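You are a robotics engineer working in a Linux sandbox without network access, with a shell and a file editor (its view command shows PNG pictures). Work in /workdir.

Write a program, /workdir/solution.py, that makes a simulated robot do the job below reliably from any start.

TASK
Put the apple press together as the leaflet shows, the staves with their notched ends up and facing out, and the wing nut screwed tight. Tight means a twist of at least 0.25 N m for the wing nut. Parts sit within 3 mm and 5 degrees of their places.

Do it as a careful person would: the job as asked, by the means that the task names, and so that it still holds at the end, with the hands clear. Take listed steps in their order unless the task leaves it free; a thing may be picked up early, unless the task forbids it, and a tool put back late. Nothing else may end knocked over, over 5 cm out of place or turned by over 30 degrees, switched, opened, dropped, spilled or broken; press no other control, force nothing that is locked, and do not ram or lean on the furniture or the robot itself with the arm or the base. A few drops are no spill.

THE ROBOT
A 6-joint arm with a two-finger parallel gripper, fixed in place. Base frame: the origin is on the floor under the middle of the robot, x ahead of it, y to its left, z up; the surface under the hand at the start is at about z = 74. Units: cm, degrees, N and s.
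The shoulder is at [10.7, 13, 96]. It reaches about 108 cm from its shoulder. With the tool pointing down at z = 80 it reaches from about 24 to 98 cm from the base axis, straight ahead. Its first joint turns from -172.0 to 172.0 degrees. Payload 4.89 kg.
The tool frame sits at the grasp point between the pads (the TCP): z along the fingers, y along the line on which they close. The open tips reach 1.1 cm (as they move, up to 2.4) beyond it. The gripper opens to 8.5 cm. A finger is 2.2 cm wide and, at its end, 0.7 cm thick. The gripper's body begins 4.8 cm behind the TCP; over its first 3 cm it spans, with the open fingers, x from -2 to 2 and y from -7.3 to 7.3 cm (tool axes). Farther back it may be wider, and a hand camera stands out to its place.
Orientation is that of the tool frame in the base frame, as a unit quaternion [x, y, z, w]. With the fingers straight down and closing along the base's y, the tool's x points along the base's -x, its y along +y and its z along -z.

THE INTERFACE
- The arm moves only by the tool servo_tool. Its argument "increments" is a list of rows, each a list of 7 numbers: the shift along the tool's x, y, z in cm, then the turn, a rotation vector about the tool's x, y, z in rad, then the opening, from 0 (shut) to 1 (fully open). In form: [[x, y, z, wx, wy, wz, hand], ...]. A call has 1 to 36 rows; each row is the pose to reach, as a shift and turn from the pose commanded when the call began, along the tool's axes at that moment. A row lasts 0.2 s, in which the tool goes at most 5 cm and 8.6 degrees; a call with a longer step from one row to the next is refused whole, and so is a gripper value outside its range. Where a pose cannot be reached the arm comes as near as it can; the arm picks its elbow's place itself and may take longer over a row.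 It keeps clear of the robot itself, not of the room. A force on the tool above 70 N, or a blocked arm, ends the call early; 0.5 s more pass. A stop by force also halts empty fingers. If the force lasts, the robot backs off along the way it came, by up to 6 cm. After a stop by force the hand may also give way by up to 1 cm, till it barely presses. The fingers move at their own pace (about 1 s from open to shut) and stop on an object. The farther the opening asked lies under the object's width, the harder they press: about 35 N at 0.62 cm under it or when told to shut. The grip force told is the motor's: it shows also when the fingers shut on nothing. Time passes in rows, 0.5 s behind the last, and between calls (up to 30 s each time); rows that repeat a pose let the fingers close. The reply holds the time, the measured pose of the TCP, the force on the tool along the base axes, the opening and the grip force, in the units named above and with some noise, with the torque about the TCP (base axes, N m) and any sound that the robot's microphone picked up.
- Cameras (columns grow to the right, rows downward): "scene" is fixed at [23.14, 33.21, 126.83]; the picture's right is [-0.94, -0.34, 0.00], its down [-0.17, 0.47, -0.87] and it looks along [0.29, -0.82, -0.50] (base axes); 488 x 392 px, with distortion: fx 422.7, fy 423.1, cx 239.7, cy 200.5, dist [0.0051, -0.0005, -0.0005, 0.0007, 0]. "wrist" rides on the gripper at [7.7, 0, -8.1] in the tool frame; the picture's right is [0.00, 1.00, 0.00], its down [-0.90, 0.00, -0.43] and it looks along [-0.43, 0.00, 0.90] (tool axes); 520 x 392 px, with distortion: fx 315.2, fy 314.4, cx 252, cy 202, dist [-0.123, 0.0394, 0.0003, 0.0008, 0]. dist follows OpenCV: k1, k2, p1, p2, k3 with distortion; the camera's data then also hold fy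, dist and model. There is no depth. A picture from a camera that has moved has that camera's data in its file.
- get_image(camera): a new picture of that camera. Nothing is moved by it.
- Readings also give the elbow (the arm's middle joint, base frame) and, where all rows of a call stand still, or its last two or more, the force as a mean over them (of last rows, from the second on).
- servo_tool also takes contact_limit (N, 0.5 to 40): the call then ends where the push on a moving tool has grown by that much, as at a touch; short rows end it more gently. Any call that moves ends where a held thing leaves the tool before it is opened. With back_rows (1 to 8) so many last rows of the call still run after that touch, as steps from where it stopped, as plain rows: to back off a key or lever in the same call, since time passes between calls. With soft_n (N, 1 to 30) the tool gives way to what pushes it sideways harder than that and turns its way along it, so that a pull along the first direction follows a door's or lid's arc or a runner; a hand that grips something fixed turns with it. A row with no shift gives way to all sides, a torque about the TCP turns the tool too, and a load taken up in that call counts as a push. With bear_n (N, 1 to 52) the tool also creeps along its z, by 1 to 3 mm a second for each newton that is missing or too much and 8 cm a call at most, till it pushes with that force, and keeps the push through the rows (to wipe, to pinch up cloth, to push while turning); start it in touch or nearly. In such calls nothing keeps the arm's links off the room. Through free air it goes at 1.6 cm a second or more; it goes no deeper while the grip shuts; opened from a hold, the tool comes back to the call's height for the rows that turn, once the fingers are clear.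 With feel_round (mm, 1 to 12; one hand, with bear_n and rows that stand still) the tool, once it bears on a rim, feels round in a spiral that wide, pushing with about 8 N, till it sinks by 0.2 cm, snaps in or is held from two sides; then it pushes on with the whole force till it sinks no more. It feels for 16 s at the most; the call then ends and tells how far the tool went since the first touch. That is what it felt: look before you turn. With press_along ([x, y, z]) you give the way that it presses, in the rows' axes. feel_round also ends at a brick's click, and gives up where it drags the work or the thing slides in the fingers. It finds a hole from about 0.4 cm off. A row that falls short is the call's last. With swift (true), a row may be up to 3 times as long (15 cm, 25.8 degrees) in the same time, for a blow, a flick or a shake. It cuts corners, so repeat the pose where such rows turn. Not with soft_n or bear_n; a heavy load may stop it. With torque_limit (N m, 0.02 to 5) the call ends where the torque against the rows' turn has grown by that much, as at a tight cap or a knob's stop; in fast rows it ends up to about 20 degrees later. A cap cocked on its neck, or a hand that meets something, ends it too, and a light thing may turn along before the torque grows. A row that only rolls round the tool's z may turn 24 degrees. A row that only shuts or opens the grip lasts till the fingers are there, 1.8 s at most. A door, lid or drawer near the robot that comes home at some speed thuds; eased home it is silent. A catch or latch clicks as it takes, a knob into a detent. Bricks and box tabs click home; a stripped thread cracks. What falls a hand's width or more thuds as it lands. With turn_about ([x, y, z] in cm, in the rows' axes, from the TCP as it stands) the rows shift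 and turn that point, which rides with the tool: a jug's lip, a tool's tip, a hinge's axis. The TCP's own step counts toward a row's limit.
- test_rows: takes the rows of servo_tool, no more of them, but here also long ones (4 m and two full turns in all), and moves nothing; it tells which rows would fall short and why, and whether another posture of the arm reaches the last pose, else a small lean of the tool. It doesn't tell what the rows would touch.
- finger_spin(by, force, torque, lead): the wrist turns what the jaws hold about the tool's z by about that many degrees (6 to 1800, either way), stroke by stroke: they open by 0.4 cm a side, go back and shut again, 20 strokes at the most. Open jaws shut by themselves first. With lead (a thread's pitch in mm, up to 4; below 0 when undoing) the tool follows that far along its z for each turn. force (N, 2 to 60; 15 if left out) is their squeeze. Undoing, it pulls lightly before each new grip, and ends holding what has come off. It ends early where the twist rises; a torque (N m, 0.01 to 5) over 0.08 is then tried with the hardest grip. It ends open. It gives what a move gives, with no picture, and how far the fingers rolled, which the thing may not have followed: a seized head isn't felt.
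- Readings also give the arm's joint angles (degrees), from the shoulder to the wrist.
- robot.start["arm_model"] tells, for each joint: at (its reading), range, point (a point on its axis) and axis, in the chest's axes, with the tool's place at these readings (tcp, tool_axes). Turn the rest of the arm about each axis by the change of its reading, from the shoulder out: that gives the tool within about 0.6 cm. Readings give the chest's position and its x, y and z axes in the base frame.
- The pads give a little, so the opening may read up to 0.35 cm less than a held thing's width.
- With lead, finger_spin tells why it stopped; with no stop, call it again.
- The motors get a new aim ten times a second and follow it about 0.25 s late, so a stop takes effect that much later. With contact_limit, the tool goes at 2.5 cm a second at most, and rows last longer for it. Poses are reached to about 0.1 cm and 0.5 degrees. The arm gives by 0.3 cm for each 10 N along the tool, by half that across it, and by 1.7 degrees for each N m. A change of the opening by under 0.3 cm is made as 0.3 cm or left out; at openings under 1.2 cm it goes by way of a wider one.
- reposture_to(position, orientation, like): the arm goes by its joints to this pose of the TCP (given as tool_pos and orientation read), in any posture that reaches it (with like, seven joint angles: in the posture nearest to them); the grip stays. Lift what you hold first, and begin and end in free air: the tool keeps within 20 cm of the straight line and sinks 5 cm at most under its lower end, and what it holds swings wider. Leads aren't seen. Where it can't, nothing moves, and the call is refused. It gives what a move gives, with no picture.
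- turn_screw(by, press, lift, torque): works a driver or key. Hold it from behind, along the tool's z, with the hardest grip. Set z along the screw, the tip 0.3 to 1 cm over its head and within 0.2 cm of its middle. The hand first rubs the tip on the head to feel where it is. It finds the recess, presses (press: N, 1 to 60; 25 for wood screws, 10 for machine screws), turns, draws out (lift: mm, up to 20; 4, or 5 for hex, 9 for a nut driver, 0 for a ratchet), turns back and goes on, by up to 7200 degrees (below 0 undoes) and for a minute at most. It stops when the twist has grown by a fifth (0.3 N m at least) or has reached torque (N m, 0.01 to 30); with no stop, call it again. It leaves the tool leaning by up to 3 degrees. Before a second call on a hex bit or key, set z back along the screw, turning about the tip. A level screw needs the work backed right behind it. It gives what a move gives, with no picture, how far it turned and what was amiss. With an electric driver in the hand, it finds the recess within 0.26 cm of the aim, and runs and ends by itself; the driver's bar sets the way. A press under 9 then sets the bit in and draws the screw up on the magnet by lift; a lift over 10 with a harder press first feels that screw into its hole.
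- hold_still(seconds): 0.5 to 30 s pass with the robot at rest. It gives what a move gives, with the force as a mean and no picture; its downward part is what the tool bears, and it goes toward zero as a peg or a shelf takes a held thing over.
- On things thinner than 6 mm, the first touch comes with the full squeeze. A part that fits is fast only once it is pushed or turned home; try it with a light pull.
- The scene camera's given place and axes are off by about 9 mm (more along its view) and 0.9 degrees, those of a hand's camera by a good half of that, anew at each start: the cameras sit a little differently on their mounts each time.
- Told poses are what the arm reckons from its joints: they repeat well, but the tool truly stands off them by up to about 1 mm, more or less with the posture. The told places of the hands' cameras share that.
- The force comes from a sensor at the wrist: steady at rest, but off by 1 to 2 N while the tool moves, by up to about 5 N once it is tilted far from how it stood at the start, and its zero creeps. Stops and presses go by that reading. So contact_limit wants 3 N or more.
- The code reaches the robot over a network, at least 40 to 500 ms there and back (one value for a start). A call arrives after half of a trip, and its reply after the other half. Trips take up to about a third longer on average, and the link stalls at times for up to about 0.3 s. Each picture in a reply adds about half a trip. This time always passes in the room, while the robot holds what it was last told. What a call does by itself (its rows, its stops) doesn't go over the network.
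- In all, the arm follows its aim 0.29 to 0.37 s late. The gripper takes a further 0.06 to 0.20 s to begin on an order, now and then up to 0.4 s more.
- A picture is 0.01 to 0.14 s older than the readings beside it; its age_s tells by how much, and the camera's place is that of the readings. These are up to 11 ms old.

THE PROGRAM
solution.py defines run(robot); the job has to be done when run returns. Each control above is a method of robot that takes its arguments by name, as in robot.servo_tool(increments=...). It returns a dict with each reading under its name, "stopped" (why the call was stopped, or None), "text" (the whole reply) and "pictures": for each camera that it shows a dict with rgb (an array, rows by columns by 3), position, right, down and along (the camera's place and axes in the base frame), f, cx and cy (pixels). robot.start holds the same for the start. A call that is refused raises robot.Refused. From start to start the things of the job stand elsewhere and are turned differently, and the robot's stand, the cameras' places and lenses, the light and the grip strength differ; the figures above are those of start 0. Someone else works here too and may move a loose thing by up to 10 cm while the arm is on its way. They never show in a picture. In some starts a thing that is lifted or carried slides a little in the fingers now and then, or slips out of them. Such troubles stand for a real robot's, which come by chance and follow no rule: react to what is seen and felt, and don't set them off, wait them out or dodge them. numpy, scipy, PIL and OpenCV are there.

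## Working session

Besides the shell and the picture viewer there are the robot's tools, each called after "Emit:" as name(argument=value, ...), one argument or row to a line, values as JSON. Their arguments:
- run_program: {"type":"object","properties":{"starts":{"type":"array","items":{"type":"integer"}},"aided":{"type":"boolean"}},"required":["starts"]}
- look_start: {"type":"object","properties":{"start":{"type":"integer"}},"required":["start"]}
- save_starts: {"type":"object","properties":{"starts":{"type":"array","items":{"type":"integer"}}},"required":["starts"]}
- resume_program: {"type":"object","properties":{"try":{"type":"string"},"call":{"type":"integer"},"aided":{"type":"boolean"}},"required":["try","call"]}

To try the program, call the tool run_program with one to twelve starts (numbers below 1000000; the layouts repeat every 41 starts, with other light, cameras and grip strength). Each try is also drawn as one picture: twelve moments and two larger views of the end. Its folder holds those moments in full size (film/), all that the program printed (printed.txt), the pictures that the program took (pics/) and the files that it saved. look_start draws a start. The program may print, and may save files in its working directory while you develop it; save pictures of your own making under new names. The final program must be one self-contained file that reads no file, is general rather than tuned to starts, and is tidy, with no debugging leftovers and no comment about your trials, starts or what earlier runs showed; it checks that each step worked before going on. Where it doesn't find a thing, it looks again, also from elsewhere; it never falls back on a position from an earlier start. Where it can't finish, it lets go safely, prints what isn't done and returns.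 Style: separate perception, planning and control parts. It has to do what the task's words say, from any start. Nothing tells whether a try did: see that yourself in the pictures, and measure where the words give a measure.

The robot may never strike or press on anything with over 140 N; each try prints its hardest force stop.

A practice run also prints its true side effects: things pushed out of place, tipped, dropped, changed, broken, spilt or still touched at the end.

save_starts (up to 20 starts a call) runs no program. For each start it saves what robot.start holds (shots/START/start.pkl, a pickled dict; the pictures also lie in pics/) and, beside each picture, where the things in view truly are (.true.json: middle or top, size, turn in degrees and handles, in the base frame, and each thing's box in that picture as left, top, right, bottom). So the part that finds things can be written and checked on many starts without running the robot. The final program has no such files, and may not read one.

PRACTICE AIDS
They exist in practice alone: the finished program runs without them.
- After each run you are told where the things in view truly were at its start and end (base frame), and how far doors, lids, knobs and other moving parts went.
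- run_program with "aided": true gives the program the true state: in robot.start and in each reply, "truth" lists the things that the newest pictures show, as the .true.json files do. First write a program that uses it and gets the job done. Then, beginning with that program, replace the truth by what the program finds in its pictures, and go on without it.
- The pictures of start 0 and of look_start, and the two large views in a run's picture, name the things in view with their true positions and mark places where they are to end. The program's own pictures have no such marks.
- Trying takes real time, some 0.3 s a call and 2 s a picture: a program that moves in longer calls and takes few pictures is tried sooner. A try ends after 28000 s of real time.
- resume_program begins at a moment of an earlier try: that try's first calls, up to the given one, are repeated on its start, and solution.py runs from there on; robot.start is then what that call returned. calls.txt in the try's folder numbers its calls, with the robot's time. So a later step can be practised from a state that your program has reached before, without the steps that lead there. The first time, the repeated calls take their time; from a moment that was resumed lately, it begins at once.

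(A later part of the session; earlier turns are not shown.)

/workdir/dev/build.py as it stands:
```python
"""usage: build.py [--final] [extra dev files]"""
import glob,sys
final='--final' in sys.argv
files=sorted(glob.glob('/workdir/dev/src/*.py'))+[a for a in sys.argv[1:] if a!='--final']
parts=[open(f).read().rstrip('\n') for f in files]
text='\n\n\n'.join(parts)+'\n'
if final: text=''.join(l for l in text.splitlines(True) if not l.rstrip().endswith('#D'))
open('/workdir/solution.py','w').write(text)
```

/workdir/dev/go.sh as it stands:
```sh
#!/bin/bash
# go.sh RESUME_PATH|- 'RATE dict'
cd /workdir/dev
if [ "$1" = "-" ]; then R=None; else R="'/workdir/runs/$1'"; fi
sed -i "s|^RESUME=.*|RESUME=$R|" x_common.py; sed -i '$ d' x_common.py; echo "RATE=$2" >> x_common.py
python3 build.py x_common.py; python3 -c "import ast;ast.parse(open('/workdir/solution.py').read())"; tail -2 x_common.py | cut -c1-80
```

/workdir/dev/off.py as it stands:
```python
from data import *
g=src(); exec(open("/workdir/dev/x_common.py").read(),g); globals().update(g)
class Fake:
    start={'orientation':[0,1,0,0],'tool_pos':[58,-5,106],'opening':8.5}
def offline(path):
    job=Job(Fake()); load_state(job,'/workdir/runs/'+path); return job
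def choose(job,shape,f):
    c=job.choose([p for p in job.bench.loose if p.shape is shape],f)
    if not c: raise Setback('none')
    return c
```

Emit:
resume_program(
  try="034_start50",
  call=325,
  aided=true,
)

```text
start 50: the program crashed; ended at 684 s after 13 calls; force stops 0; side effects: none; picture: runs/042_start50/film.png
truly, at the start (base frame, cm): press base middle [63.8, 21.6, 84.0], turned -43.0 degrees; oak stave middle [79.5, 43.9, 79.5], turned 120.0 degrees; oak stave middle [80.5, 35.6, 79.5], turned -163.0 degrees; oak stave middle [58.5, 55.4, 79.5], turned 46.0 degrees; oak stave middle [68.6, 39.3, 79.5], turned -64.0 degrees; oak stave middle [46.8, 40.4, 79.5], turned 13.0 degrees; oak stave middle [36.3, 31.6, 79.5], turned 4.0 degrees; oak stave middle [41.3, 23.6, 79.5], turned 171.0 degrees; oak stave middle [51.6, 62.2, 79.5], turned -64.0 degrees; steel strainer middle [85.1, 16.6, 75.2], turned -32.0 degrees; iron hoop middle [78.5, 0.2, 74.9], turned 127.0 degrees; beech follower middle [104.1, 6.8, 78.6], turned -123.0 degrees; pressing block middle [49.2, 33.5, 75.2], turned -146.0 degrees; brass collar middle [33.3, 52.4, 74.6], turned 164.0 degrees; wing nut middle [40.7, 65.4, 75.2], turned 75.0 degrees; stave holder middle [52.3, 48.1, 75.3], turned -45.0 degrees
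truly, at the end (base frame, cm): press base middle [63.8, 21.6, 84.0], turned -43.0 degrees; oak stave middle [70.6, 22.7, 82.5], turned 93.0 degrees; oak stave middle [60.1, 26.6, 82.5], turned -132.0 degrees; oak stave middle [69.0, 18.4, 82.5], turned 47.0 degrees; oak stave middle [58.5, 22.2, 82.5], turned -88.0 degrees; oak stave middle [64.8, 16.4, 82.5], turned 2.0 degrees; oak stave middle [60.5, 18.0, 82.5], turned -43.0 degrees; oak stave middle [68.7, 27.0, 82.5], turned 137.0 degrees; oak stave middle [64.3, 28.6, 82.5], turned -177.0 degrees; iron hoop middle [64.5, 22.5, 86.5], turned -43.0 degrees; beech follower middle [64.5, 22.6, 84.0], turned -95.0 degrees; pressing block middle [64.5, 22.5, 89.8], turned 138.0 degrees; brass collar middle [64.6, 22.5, 91.6], turned 119.0 degrees; wing nut middle [39.8, 65.7, 75.2], turned 76.0 degrees; stave holder middle [52.3, 48.1, 75.3], turned -45.0 degrees
Traceback (most recent call last):
  File "solution.py", line 2266, in run
    resume(job)  #D
    ~~~~~~^^^^^
  File "solution.py", line 2349, in resume
    job.take(part,turned(pl.cheapest(taking,poses,there,0,False),roll)); job.put_down(job.move)
                                                                         ~~~~~~~~~~~~^^^^^^^^^^
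  File "solution.py", line 2096, in put_down
    self.lower(self.bring(move, 1), move.entry)
               ~~~~~~~~~~^^^^^^^^^
  File "solution.py", line 2033, in bring
    if not bench.travel(raised(move.target, height) @ inverse(load.pose)):
           ~~~~~~~~~~~~^^^^^^^^^^^^^^^^^^^^^^^^^^^^^^^^^^^^^^^^^^^^^^^^^^
  File "solution.py", line 1790, in travel
    arm.fly(path)
    ~~~~~~~^^^^^^
  File "solution.py", line 1675, in fly
    stopped = self.follow(poses)
  File "solution.py", line 1663, in follow
    self.mind_load()
    ~~~~~~~~~~~~~~^^
  File "solution.py", line 1671, in mind_load
    raise Setback(f"the {load.shape.name} slipped out of the fingers", carry(self.pose, load.middle))
<run_path>.Setback: the wing nut slipped out of the fingers
```

```bash
cd /workdir/dev; python3 rep2.py 042 | cut -c1-600; export OMP_NUM_THREADS=1 OPENBLAS_NUM_THREADS=1; (timeout 560 python3 t27.py stave 70 3 1.5 > /tmp/st.txt 2>&1); wc -l /tmp/st.txt; grep -E "PUSH|INF|Error" /tmp/st.txt | cut -c1-170
```

```text
== 042_start50
67 /tmp/st.txt
stave 50 030_start29/state_86.pkl rest 0 [101. -51.] gap 4.0 st0 st0 st0 st1 st2 st3 st2 PUSH6/45(1s) PUSH6/45(1s) INF 28s
```

Emit:
resume_program(
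  try="034_start48",
  call=332,
  aided=true,
)

```text
start 48: the program ran to its end; ended at 977 s after 172 calls; force stops 0; side effects: none; picture: runs/043_start48/film.png
truly, at the start (base frame, cm): press base middle [53.4, -42.1, 84.0], turned -82.0 degrees; oak stave middle [44.5, -1.9, 79.5], turned -5.0 degrees; oak stave middle [45.5, -13.7, 79.5], turned -75.0 degrees; oak stave middle [65.0, -21.3, 79.5], turned -98.0 degrees; oak stave middle [57.2, -0.8, 79.5], turned 116.0 degrees; oak stave middle [79.2, -22.1, 79.5], turned -166.0 degrees; oak stave middle [42.5, -23.0, 79.5], turned 177.0 degrees; oak stave middle [41.7, -15.9, 79.5], turned -80.0 degrees; oak stave middle [37.3, -33.4, 79.5], turned 169.0 degrees; steel strainer middle [60.3, -70.3, 75.2], turned 128.0 degrees; iron hoop middle [42.2, -69.5, 74.9], turned -90.0 degrees; beech follower middle [60.1, -90.1, 78.6], turned 99.0 degrees; pressing block middle [36.2, -44.4, 75.2], turned 66.0 degrees; brass collar middle [31.4, -12.9, 74.6], turned -59.0 degrees; wing nut middle [70.5, 0.7, 75.2], turned 6.0 degrees; stave holder middle [56.0, -18.0, 75.3], turned -90.0 degrees
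truly, at the end (base frame, cm): press base middle [53.4, -42.1, 84.0], turned -82.0 degrees; oak stave middle [49.6, -38.3, 82.5], turned -127.0 degrees; oak stave middle [50.8, -46.8, 82.5], turned -37.0 degrees; oak stave middle [60.5, -41.2, 82.5], turned 98.0 degrees; oak stave middle [48.5, -42.8, 82.5], turned -82.0 degrees; oak stave middle [55.3, -48.0, 82.5], turned 8.0 degrees; oak stave middle [53.7, -36.0, 82.5], turned -172.0 degrees; oak stave middle [58.2, -37.1, 82.5], turned 143.0 degrees; oak stave middle [59.3, -45.7, 82.5], turned 53.0 degrees; iron hoop middle [54.4, -42.0, 86.5], turned 98.0 degrees; beech follower middle [54.5, -42.1, 84.0], turned 77.0 degrees; pressing block middle [54.4, -42.0, 89.8], turned 98.0 degrees; brass collar middle [54.5, -42.1, 91.6], turned 70.0 degrees; wing nut middle [54.5, -42.0, 93.9], turned 174.0 degrees
The press is put together and its wing nut is tight.
```

```bash
cd /workdir/dev; python3 rep2.py 043 | cut -c1-600; grep -E "^wing nut|hunt" ../runs/043_start48/log.txt | cut -c1-110
```

```text
== 043_start48 {wing 1.09 z75.6 d0,0,-1.0 FREE} {wing 1.05 z75.6 d0,0,-1.0 FREE} 0.09 <wing n H6.0/45> {wing 1.20 z75.2 d0,1.0,0} 0.11 <wing n H3.0/45>
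 The press is put together and its wing nut is tight.
  hunt wing nut 1.09 [72.93 -5.98 75.6 ] down [ 0.  0. -1.] free 0.93 0.92 0.07
  hunt wing nut 1.05 [72.95 -5.97 75.63] down [ 0.  0. -1.] free 0.90 0.93 0.10
wing nut [72.95 -5.97 75.63] cost 6.0 False lean 45
  hunt wing nut 1.20 [72.97 -5.99 75.16] down [0. 1. 0.]  0.96 0.96 0.12
wing nut [72.97 -5.99 75.16] cost 3.0 False lean 45
wing nut [73.   -6.   75.69] cost 0.0 True lean 0
```

```bash
cd /workdir/dev; ./go.sh - '{}' >/dev/null
```

```text
(no output)
```

Emit:
run_program(
  starts=[51,52,53,54,55,56,57,58,59,60,61,62],
  aided=true,
)

```text
start 51: the program ran to its end; ended at 1015 s after 464 calls; force stops 0; side effects: none; picture: runs/044_start51/film.png
truly, at the start (base frame, cm): press base middle [22.6, -79.9, 84.0], turned -89.0 degrees; oak stave middle [55.6, -55.1, 79.5], turned 87.0 degrees; oak stave middle [64.1, -79.8, 79.5], turned -80.0 degrees; oak stave middle [43.9, -53.7, 79.5], turned -40.0 degrees; oak stave middle [56.3, -68.1, 79.5], turned -23.0 degrees; oak stave middle [35.6, -74.1, 79.5], turned -88.0 degrees; oak stave middle [49.9, -53.9, 79.5], turned 83.0 degrees; oak stave middle [57.2, -86.7, 79.5], turned -65.0 degrees; oak stave middle [44.6, -84.6, 79.5], turned 101.0 degrees; steel strainer middle [3.7, -81.1, 75.2], turned -83.0 degrees; iron hoop middle [-4.6, -58.0, 74.9], turned -93.0 degrees; beech follower middle [-12.1, -90.5, 78.6], turned 51.0 degrees; pressing block middle [33.4, -56.5, 75.2], turned -20.0 degrees; brass collar middle [45.4, -60.8, 74.6], turned -20.0 degrees; wing nut middle [63.0, -61.2, 75.2], turned -58.0 degrees
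truly, at the end (base frame, cm): press base middle [22.6, -79.9, 84.0], turned -89.0 degrees; oak stave middle [28.0, -75.5, 82.5], turned 135.0 degrees; oak stave middle [28.1, -84.1, 82.5], turned 45.0 degrees; oak stave middle [23.8, -85.9, 82.5], turned 0.0 degrees; oak stave middle [19.5, -84.2, 82.5], turned -45.0 degrees; oak stave middle [17.6, -79.9, 82.5], turned -89.0 degrees; oak stave middle [19.4, -75.6, 82.5], turned -134.0 degrees; oak stave middle [23.6, -73.8, 82.5], turned -180.0 degrees; oak stave middle [29.8, -79.8, 82.5], turned 91.0 degrees; iron hoop middle [23.8, -79.8, 86.5], turned 91.0 degrees; beech follower middle [23.7, -79.9, 84.0], turned 116.0 degrees; pressing block middle [23.7, -79.9, 89.8], turned -89.0 degrees; brass collar middle [23.7, -79.8, 91.6], turned 137.0 degrees; wing nut middle [23.7, -79.9, 93.9], turned 89.0 degrees; leaflet middle [20.8, -104.7, 87.3], turned 169.0 degrees
Setback: the strainer is not where it was
The press is put together and its wing nut is tight.

start 52: the program ran to its end; ended at 1140 s after 500 calls; force stops 0; side effects: none; picture: runs/044_start52/film.png
truly, at the start (base frame, cm): press base middle [62.2, -41.2, 84.0], turned -83.0 degrees; oak stave middle [59.6, -2.7, 79.5], turned 18.0 degrees; oak stave middle [81.0, -31.6, 79.5], turned -101.0 degrees; oak stave middle [61.4, -27.0, 79.5], turned 71.0 degrees; oak stave middle [82.4, -19.3, 79.5], turned -47.0 degrees; oak stave middle [59.9, -13.3, 79.5], turned 27.0 degrees; oak stave middle [48.0, 1.4, 79.5], turned 77.0 degrees; oak stave middle [80.8, -49.7, 79.5], turned -47.0 degrees; oak stave middle [55.7, -26.6, 79.5], turned 12.0 degrees; steel strainer middle [71.5, -59.0, 75.2], turned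 -90.0 degrees; iron hoop middle [53.3, -69.2, 74.9], turned 149.0 degrees; beech follower middle [75.5, -72.8, 78.6], turned 138.0 degrees; pressing block middle [51.3, -20.3, 75.2], turned -4.0 degrees; brass collar middle [60.8, 2.9, 74.6], turned -132.0 degrees; wing nut middle [79.5, 2.6, 75.2], turned -47.0 degrees
truly, at the end (base frame, cm): press base middle [62.2, -41.2, 84.0], turned -83.0 degrees; oak stave middle [67.1, -36.3, 82.5], turned 142.0 degrees; oak stave middle [69.4, -40.3, 82.5], turned 97.0 degrees; oak stave middle [57.3, -41.7, 82.5], turned -84.0 degrees; oak stave middle [59.6, -45.8, 82.5], turned -39.0 degrees; oak stave middle [58.6, -37.3, 82.5], turned -128.0 degrees; oak stave middle [68.1, -44.8, 82.5], turned 52.0 degrees; oak stave middle [64.0, -47.1, 82.5], turned 6.0 degrees; oak stave middle [62.6, -35.0, 82.5], turned -173.0 degrees; iron hoop middle [63.3, -41.0, 86.5], turned -83.0 degrees; beech follower middle [63.3, -41.1, 84.0], turned 154.0 degrees; pressing block middle [63.3, -41.1, 89.8], turned 96.0 degrees; brass collar middle [63.4, -41.0, 91.6], turned 175.0 degrees; wing nut middle [63.3, -41.0, 93.9], turned -178.0 degrees
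Setback: the stave slipped out of the fingers
Setback: the stave slipped out of the fingers
Setback: the collar slipped out of the fingers
The press is put together and its wing nut is tight.

start 53: the program ran to its end; ended at 858 s after 432 calls; force stops 0; side effects: none; picture: runs/044_start53/film.png
truly, at the start (base frame, cm): press base middle [79.6, -18.5, 84.0], turned -19.0 degrees; oak stave middle [74.5, 18.0, 79.5], turned 132.0 degrees; oak stave middle [68.9, 0.6, 79.5], turned -45.0 degrees; oak stave middle [57.1, -12.9, 79.5], turned 0.0 degrees; oak stave middle [93.5, 11.1, 79.5], turned 18.0 degrees; oak stave middle [58.3, 18.3, 79.5], turned 118.0 degrees; oak stave middle [83.0, 20.9, 79.5], turned 15.0 degrees; oak stave middle [73.4, 5.9, 79.5], turned -146.0 degrees; oak stave middle [56.6, 8.6, 79.5], turned -9.0 degrees; steel strainer middle [59.8, -24.9, 75.2], turned -86.0 degrees; iron hoop middle [68.1, -55.6, 74.9], turned -33.0 degrees; beech follower middle [100.8, -50.8, 78.6], turned -148.0 degrees; pressing block middle [59.0, -5.9, 75.2], turned 9.0 degrees; brass collar middle [66.9, 8.3, 74.6], turned 5.0 degrees; wing nut middle [71.5, 28.8, 75.2], turned -52.0 degrees; stave holder middle [81.0, 7.0, 75.3], turned -90.0 degrees
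truly, at the end (base frame, cm): press base middle [79.6, -18.5, 84.0], turned -19.0 degrees; oak stave middle [77.4, -12.0, 82.5], turned -154.0 degrees; oak stave middle [74.3, -15.5, 82.5], turned -109.0 degrees; oak stave middle [82.0, -11.7, 82.5], turned 161.0 degrees; oak stave middle [85.8, -19.5, 82.5], turned 70.0 degrees; oak stave middle [74.5, -20.1, 82.5], turned -64.0 degrees; oak stave middle [82.7, -22.9, 82.5], turned 26.0 degrees; oak stave middle [85.5, -14.8, 82.5], turned 116.0 degrees; oak stave middle [78.0, -23.2, 82.5], turned -19.0 degrees; steel strainer middle [80.0, -17.4, 78.2], turned 146.0 degrees; iron hoop middle [80.0, -17.4, 86.5], turned -19.0 degrees; beech follower middle [80.1, -17.4, 84.0], turned -163.0 degrees; pressing block middle [80.1, -17.4, 89.8], turned 161.0 degrees; brass collar middle [79.9, -17.4, 91.6], turned -8.0 degrees; wing nut middle [80.0, -17.4, 93.9], turned -155.0 degrees
The press is put together and its wing nut is tight.

start 54: the program ran to its end; ended at 866 s after 420 calls; force stops 0; side effects: none; picture: runs/044_start54/film.png
truly, at the start (base frame, cm): press base middle [44.7, -62.6, 84.0], turned -53.0 degrees; oak stave middle [74.0, -26.0, 79.5], turned -108.0 degrees; oak stave middle [50.7, -36.7, 79.5], turned -162.0 degrees; oak stave middle [82.0, -44.0, 79.5], turned -110.0 degrees; oak stave middle [26.4, -58.0, 79.5], turned 20.0 degrees; oak stave middle [61.6, -30.4, 79.5], turned 163.0 degrees; oak stave middle [48.8, -44.3, 79.5], turned -145.0 degrees; oak stave middle [78.1, -52.9, 79.5], turned 50.0 degrees; oak stave middle [53.2, -27.1, 79.5], turned 130.0 degrees; steel strainer middle [36.8, -83.6, 75.2], turned 8.0 degrees; iron hoop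 middle [14.6, -70.7, 74.9], turned 125.0 degrees; beech follower middle [23.1, -90.9, 78.6], turned 67.0 degrees; pressing block middle [39.3, -44.6, 75.2], turned -138.0 degrees; brass collar middle [38.6, -35.3, 74.6], turned 108.0 degrees; wing nut middle [62.7, -20.7, 75.2], turned 28.0 degrees; stave holder middle [62.2, -45.2, 75.3], turned -135.0 degrees
truly, at the end (base frame, cm): press base middle [44.7, -62.6, 84.0], turned -53.0 degrees; oak stave middle [39.6, -61.1, 82.5], turned -98.0 degrees; oak stave middle [42.0, -57.0, 82.5], turned -143.0 degrees; oak stave middle [46.5, -55.8, 82.5], turned 172.0 degrees; oak stave middle [44.8, -67.9, 82.5], turned -8.0 degrees; oak stave middle [50.4, -58.2, 82.5], turned 128.0 degrees; oak stave middle [51.7, -62.7, 82.5], turned 83.0 degrees; oak stave middle [40.8, -65.6, 82.5], turned -53.0 degrees; oak stave middle [49.3, -66.7, 82.5], turned 37.0 degrees; iron hoop middle [45.6, -61.9, 86.5], turned -52.0 degrees; beech follower middle [45.6, -61.9, 84.0], turned 141.0 degrees; pressing block middle [45.7, -61.9, 89.8], turned 127.0 degrees; brass collar middle [45.7, -61.9, 91.6], turned -55.0 degrees; wing nut middle [45.6, -61.9, 93.9], turned 161.0 degrees
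The press is put together and its wing nut is tight.

start 55: the program ran to its end; ended at 994 s after 495 calls; force stops 0; side effects: none; picture: runs/044_start55/film.png
truly, at the start (base frame, cm): press base middle [42.2, 61.5, 84.0], turned -4.0 degrees; oak stave middle [16.7, 44.2, 79.5], turned -16.0 degrees; oak stave middle [26.1, 54.4, 79.5], turned 170.0 degrees; oak stave middle [1.6, 75.3, 79.5], turned -91.0 degrees; oak stave middle [21.4, 41.0, 79.5], turned 84.0 degrees; oak stave middle [35.4, 45.3, 79.5], turned 46.0 degrees; oak stave middle [18.5, 75.2, 79.5], turned -59.0 degrees; oak stave middle [14.7, 49.8, 79.5], turned -70.0 degrees; oak stave middle [4.3, 48.6, 79.5], turned 67.0 degrees; steel strainer middle [65.0, 73.3, 75.2], turned -29.0 degrees; iron hoop middle [68.1, 45.7, 74.9], turned 126.0 degrees; beech follower middle [80.6, 69.2, 78.6], turned -175.0 degrees; pressing block middle [47.5, 77.5, 75.2], turned 175.0 degrees; brass collar middle [41.7, 44.3, 74.6], turned -143.0 degrees; wing nut middle [-5.9, 59.0, 75.2], turned 134.0 degrees; stave holder middle [18.0, 66.0, 75.3], turned 0.0 degrees
truly, at the end (base frame, cm): press base middle [42.2, 61.5, 84.0], turned -4.0 degrees; oak stave middle [36.2, 63.1, 82.5], turned -94.0 degrees; oak stave middle [48.3, 62.2, 82.5], turned 86.0 degrees; oak stave middle [42.7, 68.7, 82.5], turned 176.0 degrees; oak stave middle [38.3, 67.3, 82.5], turned -139.0 degrees; oak stave middle [37.7, 58.7, 82.5], turned -49.0 degrees; oak stave middle [41.8, 56.6, 82.5], turned -4.0 degrees; oak stave middle [46.9, 66.6, 82.5], turned 131.0 degrees; oak stave middle [46.2, 58.1, 82.5], turned 41.0 degrees; steel strainer middle [42.3, 62.7, 78.2], turned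 -4.0 degrees; iron hoop middle [42.4, 62.7, 86.5], turned 175.0 degrees; beech follower middle [42.2, 62.7, 84.0], turned -128.0 degrees; pressing block middle [42.2, 62.7, 89.8], turned -4.0 degrees; brass collar middle [42.3, 62.6, 91.6], turned 179.0 degrees; wing nut middle [42.3, 62.7, 93.9], turned -80.0 degrees
Setback: the stave is not where it was
The press is put together and its wing nut is tight.

start 56: the program ran to its end; ended at 1031 s after 474 calls; force stops 0; side effects: none; picture: runs/044_start56/film.png
truly, at the start (base frame, cm): press base middle [64.9, 1.9, 84.0], turned -46.0 degrees; oak stave middle [56.9, 11.4, 79.5], turned 55.0 degrees; oak stave middle [64.5, 22.3, 79.5], turned 56.0 degrees; oak stave middle [40.5, 9.8, 79.5], turned -15.0 degrees; oak stave middle [31.6, 19.1, 79.5], turned 100.0 degrees; oak stave middle [34.7, 12.4, 79.5], turned 6.0 degrees; oak stave middle [31.3, 38.3, 79.5], turned 100.0 degrees; oak stave middle [21.7, 15.4, 79.5], turned -37.0 degrees; oak stave middle [35.8, 32.5, 79.5], turned -69.0 degrees; steel strainer middle [84.2, -1.5, 75.2], turned -46.0 degrees; iron hoop middle [79.1, -28.1, 74.9], turned -56.0 degrees; beech follower middle [94.4, -18.5, 78.6], turned -40.0 degrees; pressing block middle [50.5, -10.4, 75.2], turned 57.0 degrees; brass collar middle [47.1, 7.6, 74.6], turned 95.0 degrees; wing nut middle [58.2, 29.3, 75.2], turned 57.0 degrees; stave holder middle [48.8, 23.3, 75.3], turned -45.0 degrees
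truly, at the end (base frame, cm): press base middle [64.9, 1.9, 84.0], turned -46.0 degrees; oak stave middle [61.4, -1.6, 82.5], turned -46.0 degrees; oak stave middle [65.6, -3.4, 82.5], turned -1.0 degrees; oak stave middle [70.1, 6.9, 82.5], turned 134.0 degrees; oak stave middle [65.8, 8.7, 82.5], turned 179.0 degrees; oak stave middle [70.0, -1.7, 82.5], turned 45.0 degrees; oak stave middle [59.7, 2.8, 82.5], turned -90.0 degrees; oak stave middle [61.5, 7.0, 82.5], turned -135.0 degrees; oak stave middle [71.8, 2.6, 82.5], turned 89.0 degrees; iron hoop middle [65.7, 2.7, 86.5], turned 134.0 degrees; beech follower middle [65.7, 2.6, 84.0], turned 69.0 degrees; pressing block middle [65.8, 2.6, 89.8], turned -46.0 degrees; brass collar middle [65.7, 2.6, 91.6], turned 5.0 degrees; wing nut middle [65.7, 2.7, 93.9], turned -142.0 degrees
Setback: the strainer is not where it was
Setback: the stave stands otherwise than was thought
The press is put together and its wing nut is tight.

start 57: the program ran to its end; ended at 2039 s after 1054 calls; force stops 0; side effects: none; picture: runs/044_start57/film.png
truly, at the start (base frame, cm): press base middle [46.2, 46.2, 84.0], turned -45.0 degrees; oak stave middle [26.2, 57.2, 79.5], turned -78.0 degrees; oak stave middle [40.7, 73.9, 79.5], turned 117.0 degrees; oak stave middle [20.1, 82.2, 79.5], turned 82.0 degrees; oak stave middle [21.7, 65.1, 79.5], turned 143.0 degrees; oak stave middle [46.0, 63.4, 79.5], turned -162.0 degrees; oak stave middle [34.1, 76.8, 79.5], turned -24.0 degrees; oak stave middle [62.2, 53.2, 79.5], turned -40.0 degrees; oak stave middle [15.6, 57.2, 79.5], turned -140.0 degrees; steel strainer middle [66.9, 42.3, 75.2], turned 47.0 degrees; iron hoop middle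 [63.7, 18.2, 74.9], turned -22.0 degrees; beech follower middle [78.2, 33.7, 78.6], turned -166.0 degrees; pressing block middle [32.3, 51.3, 75.2], turned -134.0 degrees; brass collar middle [22.2, 50.8, 74.6], turned -122.0 degrees; wing nut middle [7.1, 59.4, 75.2], turned -109.0 degrees; stave holder middle [31.1, 69.3, 75.3], turned -45.0 degrees
truly, at the end (base frame, cm): press base middle [46.2, 46.2, 84.0], turned -45.0 degrees; oak stave middle [51.3, 42.7, 82.5], turned 45.0 degrees; oak stave middle [41.0, 47.0, 82.5], turned -90.0 degrees; oak stave middle [42.7, 42.7, 82.5], turned -45.0 degrees; oak stave middle [47.0, 40.9, 82.5], turned 0.0 degrees; oak stave middle [47.0, 53.1, 82.5], turned -180.0 degrees; oak stave middle [51.3, 51.3, 82.5], turned 135.0 degrees; oak stave middle [53.1, 47.0, 82.5], turned 90.0 degrees; oak stave middle [42.7, 51.3, 82.5], turned -134.0 degrees; iron hoop middle [47.1, 47.0, 86.5], turned 135.0 degrees; beech follower middle [47.0, 47.0, 84.0], turned -71.0 degrees; pressing block middle [47.1, 47.1, 89.8], turned -45.0 degrees; brass collar middle [47.0, 47.0, 91.6], turned 69.0 degrees
Setback: the hoop slipped out of the fingers
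Setback: the wing nut slipped out of the fingers
Setback: the wing nut slipped out of the fingers
Setback: the wing nut is nowhere to be seen
Setback: the wing nut is nowhere to be seen
Setback: the wing nut is nowhere to be seen
Stopped: the wing nut could not be mounted
Traceback (most recent call last):
  File "solution.py", line 2269, in run
    stage()
    ~~~~~^^
  File "solution.py", line 2232, in assemble
    raise Setback(f"the {shape.name} could not be mounted")
<run_path>.Setback: the wing nut could not be mounted
Not mounted: wing nut.

start 58: the simulator could not run this start; take another

start 59: the program ran to its end; ended at 1031 s after 459 calls; force stops 0; side effects: none; picture: runs/044_start59/film.png
truly, at the start (base frame, cm): press base middle [69.0, -36.0, 84.0], turned 94.0 degrees; oak stave middle [49.1, 10.4, 79.5], turned -168.0 degrees; oak stave middle [58.2, 6.2, 79.5], turned -168.0 degrees; oak stave middle [39.5, -33.1, 79.5], turned 106.0 degrees; oak stave middle [54.1, -32.4, 79.5], turned 41.0 degrees; oak stave middle [79.0, -12.1, 79.5], turned 95.0 degrees; oak stave middle [57.4, -8.6, 79.5], turned -111.0 degrees; oak stave middle [49.1, -9.3, 79.5], turned -179.0 degrees; oak stave middle [43.5, -4.5, 79.5], turned 92.0 degrees; steel strainer middle [69.1, -55.0, 75.2], turned -73.0 degrees; iron hoop middle [48.2, -69.4, 74.9], turned 101.0 degrees; beech follower middle [77.2, -69.9, 78.6], turned -7.0 degrees; pressing block middle [50.4, -50.6, 75.2], turned 104.0 degrees; brass collar middle [48.5, 0.3, 74.6], turned -28.0 degrees; wing nut middle [76.7, -1.7, 75.2], turned 78.0 degrees; stave holder middle [66.0, -8.0, 75.3], turned -90.0 degrees
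truly, at the end (base frame, cm): press base middle [69.0, -36.0, 84.0], turned 94.0 degrees; oak stave middle [71.8, -31.5, 82.5], turned 139.0 degrees; oak stave middle [68.3, -42.2, 82.5], turned 4.0 degrees; oak stave middle [63.3, -32.1, 82.5], turned -131.0 degrees; oak stave middle [67.5, -30.1, 82.5], turned -176.0 degrees; oak stave middle [72.4, -40.1, 82.5], turned 49.0 degrees; oak stave middle [61.8, -36.5, 82.5], turned -86.0 degrees; oak stave middle [73.9, -35.7, 82.5], turned 94.0 degrees; oak stave middle [63.9, -40.7, 82.5], turned -41.0 degrees; iron hoop middle [67.9, -36.1, 86.5], turned -86.0 degrees; beech follower middle [67.8, -36.1, 84.0], turned -3.0 degrees; pressing block middle [67.9, -36.1, 89.8], turned -86.0 degrees; brass collar middle [67.9, -36.1, 91.6], turned -49.0 degrees; wing nut middle [67.9, -36.1, 93.9], turned -171.0 degrees
The press is put together and its wing nut is tight.

start 60: the program ran to its end; ended at 1084 s after 477 calls; force stops 0; side effects: none; picture: runs/044_start60/film.png
truly, at the start (base frame, cm): press base middle [55.3, -30.0, 84.0], turned -90.0 degrees; oak stave middle [46.0, 5.6, 79.5], turned -30.0 degrees; oak stave middle [81.1, -7.7, 79.5], turned -48.0 degrees; oak stave middle [71.2, -23.8, 79.5], turned -22.0 degrees; oak stave middle [56.4, 13.0, 79.5], turned -24.0 degrees; oak stave middle [39.6, 1.9, 79.5], turned -79.0 degrees; oak stave middle [77.6, 2.6, 79.5], turned -51.0 degrees; oak stave middle [70.6, -17.7, 79.5], turned -118.0 degrees; oak stave middle [57.0, -17.2, 79.5], turned 35.0 degrees; steel strainer middle [61.5, -47.7, 75.2], turned 79.0 degrees; iron hoop middle [41.2, -55.1, 74.9], turned 85.0 degrees; beech follower middle [66.0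, -68.4, 78.6], turned 10.0 degrees; pressing block middle [39.8, -17.9, 75.2], turned -105.0 degrees; brass collar middle [49.0, -4.1, 74.6], turned -96.0 degrees; wing nut middle [48.3, -13.2, 75.2], turned 15.0 degrees; stave holder middle [61.0, -3.0, 75.3], turned -90.0 degrees
truly, at the end (base frame, cm): press base middle [55.3, -30.0, 84.0], turned -90.0 degrees; oak stave middle [62.6, -30.0, 82.5], turned 90.0 degrees; oak stave middle [52.2, -34.3, 82.5], turned -45.0 degrees; oak stave middle [56.5, -23.9, 82.5], turned 180.0 degrees; oak stave middle [56.5, -36.1, 82.5], turned 0.0 degrees; oak stave middle [60.8, -25.7, 82.5], turned 135.0 degrees; oak stave middle [60.8, -34.3, 82.5], turned 45.0 degrees; oak stave middle [50.4, -30.0, 82.5], turned -90.0 degrees; oak stave middle [52.2, -25.7, 82.5], turned -135.0 degrees; iron hoop middle [56.5, -30.0, 86.5], turned 90.0 degrees; beech follower middle [56.4, -30.1, 84.0], turned 110.0 degrees; pressing block middle [56.5, -30.1, 89.8], turned 89.0 degrees; brass collar middle [56.5, -30.0, 91.6], turned -163.0 degrees; wing nut middle [56.5, -30.0, 93.9], turned 5.0 degrees
The press is put together and its wing nut is tight.

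start 61: the program ran to its end; ended at 930 s after 438 calls; force stops 0; side effects: none; picture: runs/044_start61/film.png
truly, at the start (base frame, cm): press base middle [67.5, 10.2, 84.0], turned -49.0 degrees; oak stave middle [39.8, 16.2, 79.5], turned -56.0 degrees; oak stave middle [47.5, 26.7, 79.5], turned 26.0 degrees; oak stave middle [30.3, 27.7, 79.5], turned 66.0 degrees; oak stave middle [78.3, 27.5, 79.5], turned 152.0 degrees; oak stave middle [53.2, 18.9, 79.5], turned 81.0 degrees; oak stave middle [69.3, 31.1, 79.5], turned 50.0 degrees; oak stave middle [35.1, 24.5, 79.5], turned -118.0 degrees; oak stave middle [86.4, 16.8, 79.5], turned -99.0 degrees; steel strainer middle [90.0, 5.6, 75.2], turned 9.0 degrees; iron hoop middle [82.6, -18.9, 74.9], turned -42.0 degrees; beech follower middle [99.4, -6.3, 78.6], turned -40.0 degrees; pressing block middle [46.4, 11.3, 75.2], turned 57.0 degrees; brass collar middle [43.3, 22.8, 74.6], turned 145.0 degrees; wing nut middle [40.3, 31.4, 75.2], turned 117.0 degrees
truly, at the end (base frame, cm): press base middle [67.5, 10.2, 84.0], turned -49.0 degrees; oak stave middle [72.3, 6.3, 82.5], turned 41.0 degrees; oak stave middle [63.7, 7.0, 82.5], turned -49.0 degrees; oak stave middle [73.0, 14.9, 82.5], turned 130.0 degrees; oak stave middle [62.3, 11.4, 82.5], turned -94.0 degrees; oak stave middle [68.8, 17.0, 82.5], turned 176.0 degrees; oak stave middle [67.9, 4.9, 82.5], turned -5.0 degrees; oak stave middle [64.4, 15.6, 82.5], turned -139.0 degrees; oak stave middle [74.4, 10.5, 82.5], turned 86.0 degrees; iron hoop middle [68.4, 11.0, 86.5], turned 130.0 degrees; beech follower middle [68.4, 10.9, 84.0], turned 59.0 degrees; pressing block middle [68.3, 11.0, 89.8],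 turned -49.0 degrees; brass collar middle [68.4, 11.0, 91.6], turned -100.0 degrees; wing nut middle [68.4, 10.9, 93.9], turned -155.0 degrees
The press is put together and its wing nut is tight.

start 62: the program ran to its end; ended at 910 s after 453 calls; force stops 0; side effects: none; picture: runs/044_start62/film.png
truly, at the start (base frame, cm): press base middle [78.0, 5.8, 84.0], turned 10.0 degrees; oak stave middle [95.3, 20.2, 79.5], turned 22.0 degrees; oak stave middle [94.5, 14.3, 79.5], turned 92.0 degrees; oak stave middle [60.7, 2.1, 79.5], turned 102.0 degrees; oak stave middle [74.5, 21.7, 79.5], turned 77.0 degrees; oak stave middle [99.7, 44.7, 79.5], turned 83.0 degrees; oak stave middle [76.8, 36.1, 79.5], turned 97.0 degrees; oak stave middle [89.3, 48.5, 79.5], turned 81.0 degrees; oak stave middle [67.1, 34.5, 79.5], turned 71.0 degrees; steel strainer middle [88.2, -13.6, 75.2], turned -93.0 degrees; iron hoop middle [68.8, -21.9, 74.9], turned 168.0 degrees; beech follower middle [91.9, -25.6, 78.6], turned -99.0 degrees; pressing block middle [62.2, 17.7, 75.2], turned 99.0 degrees; brass collar middle [66.2, 26.2, 74.6], turned 106.0 degrees; wing nut middle [68.7, 43.3, 75.2], turned -125.0 degrees
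truly, at the end (base frame, cm): press base middle [78.0, 5.8, 84.0], turned 10.0 degrees; oak stave middle [72.8, 10.4, 82.5], turned -125.0 degrees; oak stave middle [82.8, 3.4, 82.5], turned 55.0 degrees; oak stave middle [83.8, 8.0, 82.5], turned 100.0 degrees; oak stave middle [76.7, 12.9, 82.5], turned -169.0 degrees; oak stave middle [81.3, 11.9, 82.5], turned 145.0 degrees; oak stave middle [78.9, 0.9, 82.5], turned 10.0 degrees; oak stave middle [74.3, 1.9, 82.5], turned -35.0 degrees; oak stave middle [71.8, 5.8, 82.5], turned -80.0 degrees; iron hoop middle [77.7, 6.9, 86.5], turned 10.0 degrees; beech follower middle [77.9, 6.9, 84.0], turned -5.0 degrees; pressing block middle [77.8, 7.0, 89.8], turned 10.0 degrees; brass collar middle [77.8, 7.0, 91.6], turned 113.0 degrees; wing nut middle [77.8, 6.9, 93.9], turned -137.0 degrees
The press is put together and its wing nut is tight.
```

```bash
cd /workdir/dev; python3 rep2.py 044 | grep -v "The press is put" | cut -c1-500
```

```text
== 044_start51
 [37@47] the strainer is not where it was {strain 1.24 z75.2 d0,0,1.0} 0.16 <strain 3.3/38> <stave H5.1/32> <wing n H3.2/45>
== 044_start52 [60@178] the stave OUT {stave 1.22 z79.5 d0,0,1.0} 0.15 <stave 0.5/40> [60@256] the stave OUT {stave 1.22 z79.5 d0,0,1.0} 0.07 <stave 0.5/40> [362@862] the collar OUT {collar 1.24 z74.6 d0,0,1.0} 0.16 <collar 2.6/0> <wing n H3.0/45>
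== 044_start53 <wing n H3.0/45>
== 044_start54 <wing n H3.0/45>
== 044_start55
 [131@270] the stave is not where it was {stave 1.20 z79.5 d0,0,1.0} 0.06 <stave 1.6/32> seat1:-0.10 <wing n H3.0/45>
== 044_start56
 [37@46] the strainer is not where it was {strain 1.23 z75.2 d0,0,1.0} 0.08 <strain 2.0/38>
 [200@456] the stave stands otherwise than was thought <stave 3.7/24> <stave H5.1/45> <wing n H3.5/38>
== 044_start57 [254@538] the hoop OUT {hoop 1.05 z74.9 d0,0,1.0} 0.05 <hoop 1.7/12> <wing n H3.0/45> [369@800] the wing nut OUT {wing 1.22 z75.7 d0,0,1.0} {wing 1.23 z75.7 d0,0,1.0} 0.14 <wing n 0.0/0> [369@886] the wing nut OUT
 [369@890] the wing nut is nowhere to be seen
 [369@1204] the wing nut is nowhere to be seen
 [369@1613] the wing nut is nowhere to be seen
 Stopped: the wing nut could not be mounted
 Not mounted: wing nut.
== 044_start58
== 044_start59 <wing n H6.3/30> {wing 1.20 z75.2 d0,1.0,0} 0.04 <wing n H3.0/45>
== 044_start60 <wing n H6.7/30> {wing 1.19 z75.2 d0,-1.0,0} {wing 1.17 z75.2 d0,-1.0,0} 0.09 <wing n H3.0/45>
== 044_start61 <wing n H4.6/38>
== 044_start62 <stave H5.2/55> <wing n H3.0/45>
```

```bash
cd /workdir/dev; grep -E "^wing nut|hunt| at |shut" ../runs/044_start57/log.txt | tail -16 | cut -c1-120; ls ../runs/044_start57/ | grep hunt | tr '\n' ' ' | cut -c1-900; ls ../runs/044_start57/pics | wc -l;  ls ../runs/044_start57/pics | tail -4; cat sheet.py
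```

```text
  hunt hoop 1.05 [63.68 18.27 74.86] down [-0. -0.  1.]  0.88 0.45 0.09
   shut t 620.3  [-0.8, 1.5, 1.5] 1.4 
   shut t 667.5  [-0.3, 1.9, -0.3] 2.99 
   shut t 711.4  [-0.2, 0.9, 0.5] 4.21 
   shut t 752.9  [0.1, 0.9, 0.7] 3.8 
wing nut [ 7.18 59.33 75.16] cost 3.0 False lean 45
   shut t 800.9  [-2.4, 1.8, 1.7] 5.56 
   at [ 6.26 59.58 91.58] t 804.7 stopped in row 4: the held thing left the tool; the commanded pose is now the measured
  hunt wing nut 1.22 [ 8.02 59.2  75.69] down [-0. -0.  1.]  0.96 0.89 0.17
  hunt wing nut 1.23 [ 8.01 59.21 75.69] down [-0. -0.  1.]  0.96 0.91 0.17
wing nut [ 8.01 59.21 75.69] cost 0.0 True lean 0
   shut t 886.7  [-0.2, 0.5, 0.3] 5.56 
   at [ 8.   59.2  94.14] t 890.7 stopped in row 4: the held thing left the tool; the commanded pose is now the measured
   at [ 63.71  27.3  113.71] t 1204.3  [-0.3, 1.4, 0.6] 8.53 
   at [ 84.98   5.89 111.18] t 1613.4  [-0.1, 1.8, 1.1] 8.53 
   at [ 85.     5.85 111.16] t 2020.5  [-0.5, 1.7, 2.1] 8.53 
hunt_0570_10.pkl hunt_0835_15.pkl hunt_0863_16.pkl hunt_0920_17.pkl hunt_0950_18.pkl hunt_0985_19.pkl hunt_1021_20.pkl hunt_1059_21.pkl hunt_1102_22.pkl hunt_1138_23.pkl hunt_1160_24.pkl hunt_1171_25.pkl hunt_1204_26.pkl hunt_1234_27.pkl hunt_1267_28.pkl hunt_1304_29.pkl hunt_1331_30.pkl hunt_1365_31.pkl hunt_1412_32.pkl hunt_1449_33.pkl hunt_1464_34.pkl hunt_1474_35.pkl hunt_1484_36.pkl hunt_1493_37.pkl hunt_1517_38.pkl hunt_1550_39.pkl hunt_1589_40.pkl hunt_1613_41.pkl hunt_1643_42.pkl hunt_1676_43.pkl hunt_1712_44.pkl hunt_1737_45.pkl hunt_1772_46.pkl hunt_1822_47.pkl hunt_1859_48.pkl hunt_1874_49.pkl hunt_1884_50.pkl hunt_1892_51.pkl hunt_1901_52.pkl hunt_1924_53.pkl hunt_1957_54.pkl hunt_1996_55.pkl hunt_2020_56.pkl 
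470
976_wrist.json
976_wrist.png
988_wrist.json
988_wrist.png
import pickle, numpy as np, cv2, json
for cam in ['scene','wrist']:
  for part in range(4):
    ims=[]
    for s in range(part*12,min(40,part*12+12)):
        d=pickle.load(open(f'shots/{s}/start.pkl','rb'))
        im=d['pictures'][cam]['rgb'][:,:,::-1].copy()
        im=cv2.resize(im,(488,392))
        cv2.putText(im,str(s),(5,25),0,0.9,(0,255,255),2)
        ims.append(im)
    while len(ims)%4: ims.append(np.zeros_like(ims[0]))
    cv2.imwrite(f'v/sheet_{cam}{part}.png',np.vstack([np.hstack(ims[i:i+4]) for i in range(0,len(ims),4)]))
for s in range(40):
    d=pickle.load(open(f'shots/{s}/start.pkl','rb'))
    t=json.load(open(f'shots/{s}/pics/000_scene.true.json'))['things']
    p=d['pictures']
    print(s,d['tool_pos'],d['orientation'],d['chest position'],p['scene']['position'],p['scene']['rgb'].shape,p['scene']['f'],p['wrist']['rgb'].shape,p['wrist']['f'],p['wrist']['dist'][:2],len(t), t[0]['centre'],t[0]['yaw'],t[0]['size'])
```

View /workdir/runs/044_start57/film.png

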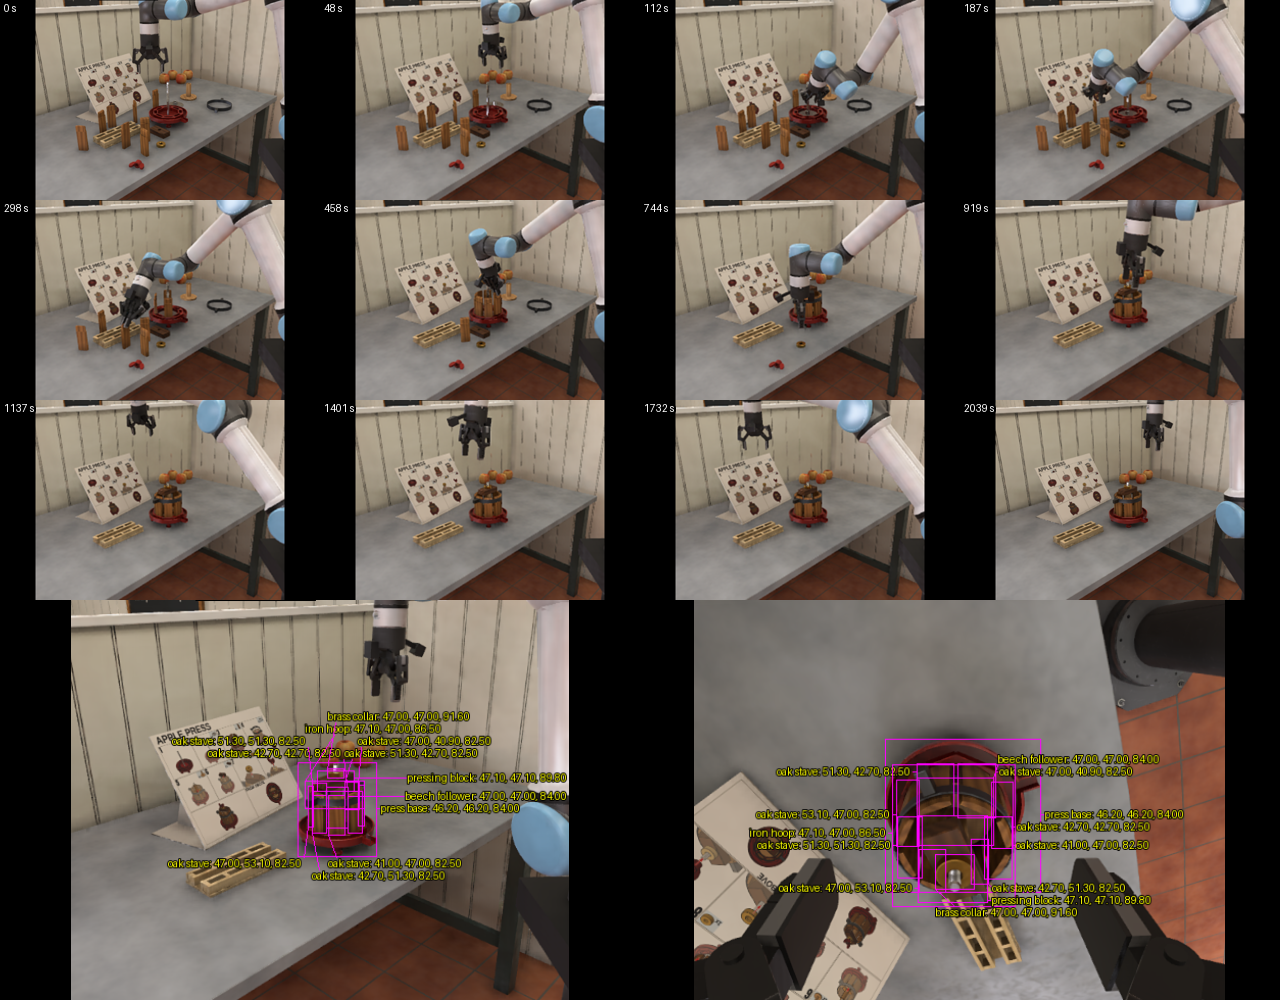

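```bash
cd /workdir; ls; ls dev dev/src; wc -l dev/src/*; cat dev/go.sh; cat dev/build.py; ls runs | tail -20
```

```text
dev
pics
runs
shots
solution.py
start0
v
dev:
build.py
data.py
geo.py
go.sh
judge.py
lib0.py
off.py
rep.py
rep2.py
sheet.py
show.py
src
src_v1
src_v2
src_v3
survey_run.py
t10.py
t11.py
t12.py
t13.py
t14.py
t15.py
t16.py
t17.py
t18.py
t19.py
t2.py
t20.py
t21.py
t22.py
t23.py
t24.py
t25.py
t26.py
t27.py
t28.py
t29.py
t3.py
t30.py
t31.py
t32.py
t4.py
t5.py
t6.py
t7.py
t8.py
t9.py
t_base.py
t_dims.py
tab.py
vis.py
x1.py
x2.py
x3.py
x_common.py
x_end.py

dev/src:
a_geometry.py
b_shapes.py
c_pictures.py
d_find.py
e_plan.py
f_arm.py
g_job.py
   243 dev/src/a_geometry.py
   173 dev/src/b_shapes.py
   276 dev/src/c_pictures.py
   355 dev/src/d_find.py
   550 dev/src/e_plan.py
   117 dev/src/f_arm.py
   549 dev/src/g_job.py
  2263 total
#!/bin/bash
# go.sh RESUME_PATH|- 'RATE dict'
cd /workdir/dev
if [ "$1" = "-" ]; then R=None; else R="'/workdir/runs/$1'"; fi
sed -i "s|^RESUME=.*|RESUME=$R|" x_common.py; sed -i '$ d' x_common.py; echo "RATE=$2" >> x_common.py
python3 build.py x_common.py; python3 -c "import ast;ast.parse(open('/workdir/solution.py').read())"; tail -2 x_common.py | cut -c1-80
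"""usage: build.py [--final] [extra dev files]"""
import glob,sys
final='--final' in sys.argv
files=sorted(glob.glob('/workdir/dev/src/*.py'))+[a for a in sys.argv[1:] if a!='--final']
parts=[open(f).read().rstrip('\n') for f in files]
text='\n\n\n'.join(parts)+'\n'
if final: text=''.join(l for l in text.splitlines(True) if not l.rstrip().endswith('#D'))
open('/workdir/solution.py','w').write(text)
036_start50
037_start48
038_start45
039_start46
040_start50
041_start46
042_start50
043_start48
044_start51
044_start52
044_start53
044_start54
044_start55
044_start56
044_start57
044_start58
044_start59
044_start60
044_start61
044_start62
```

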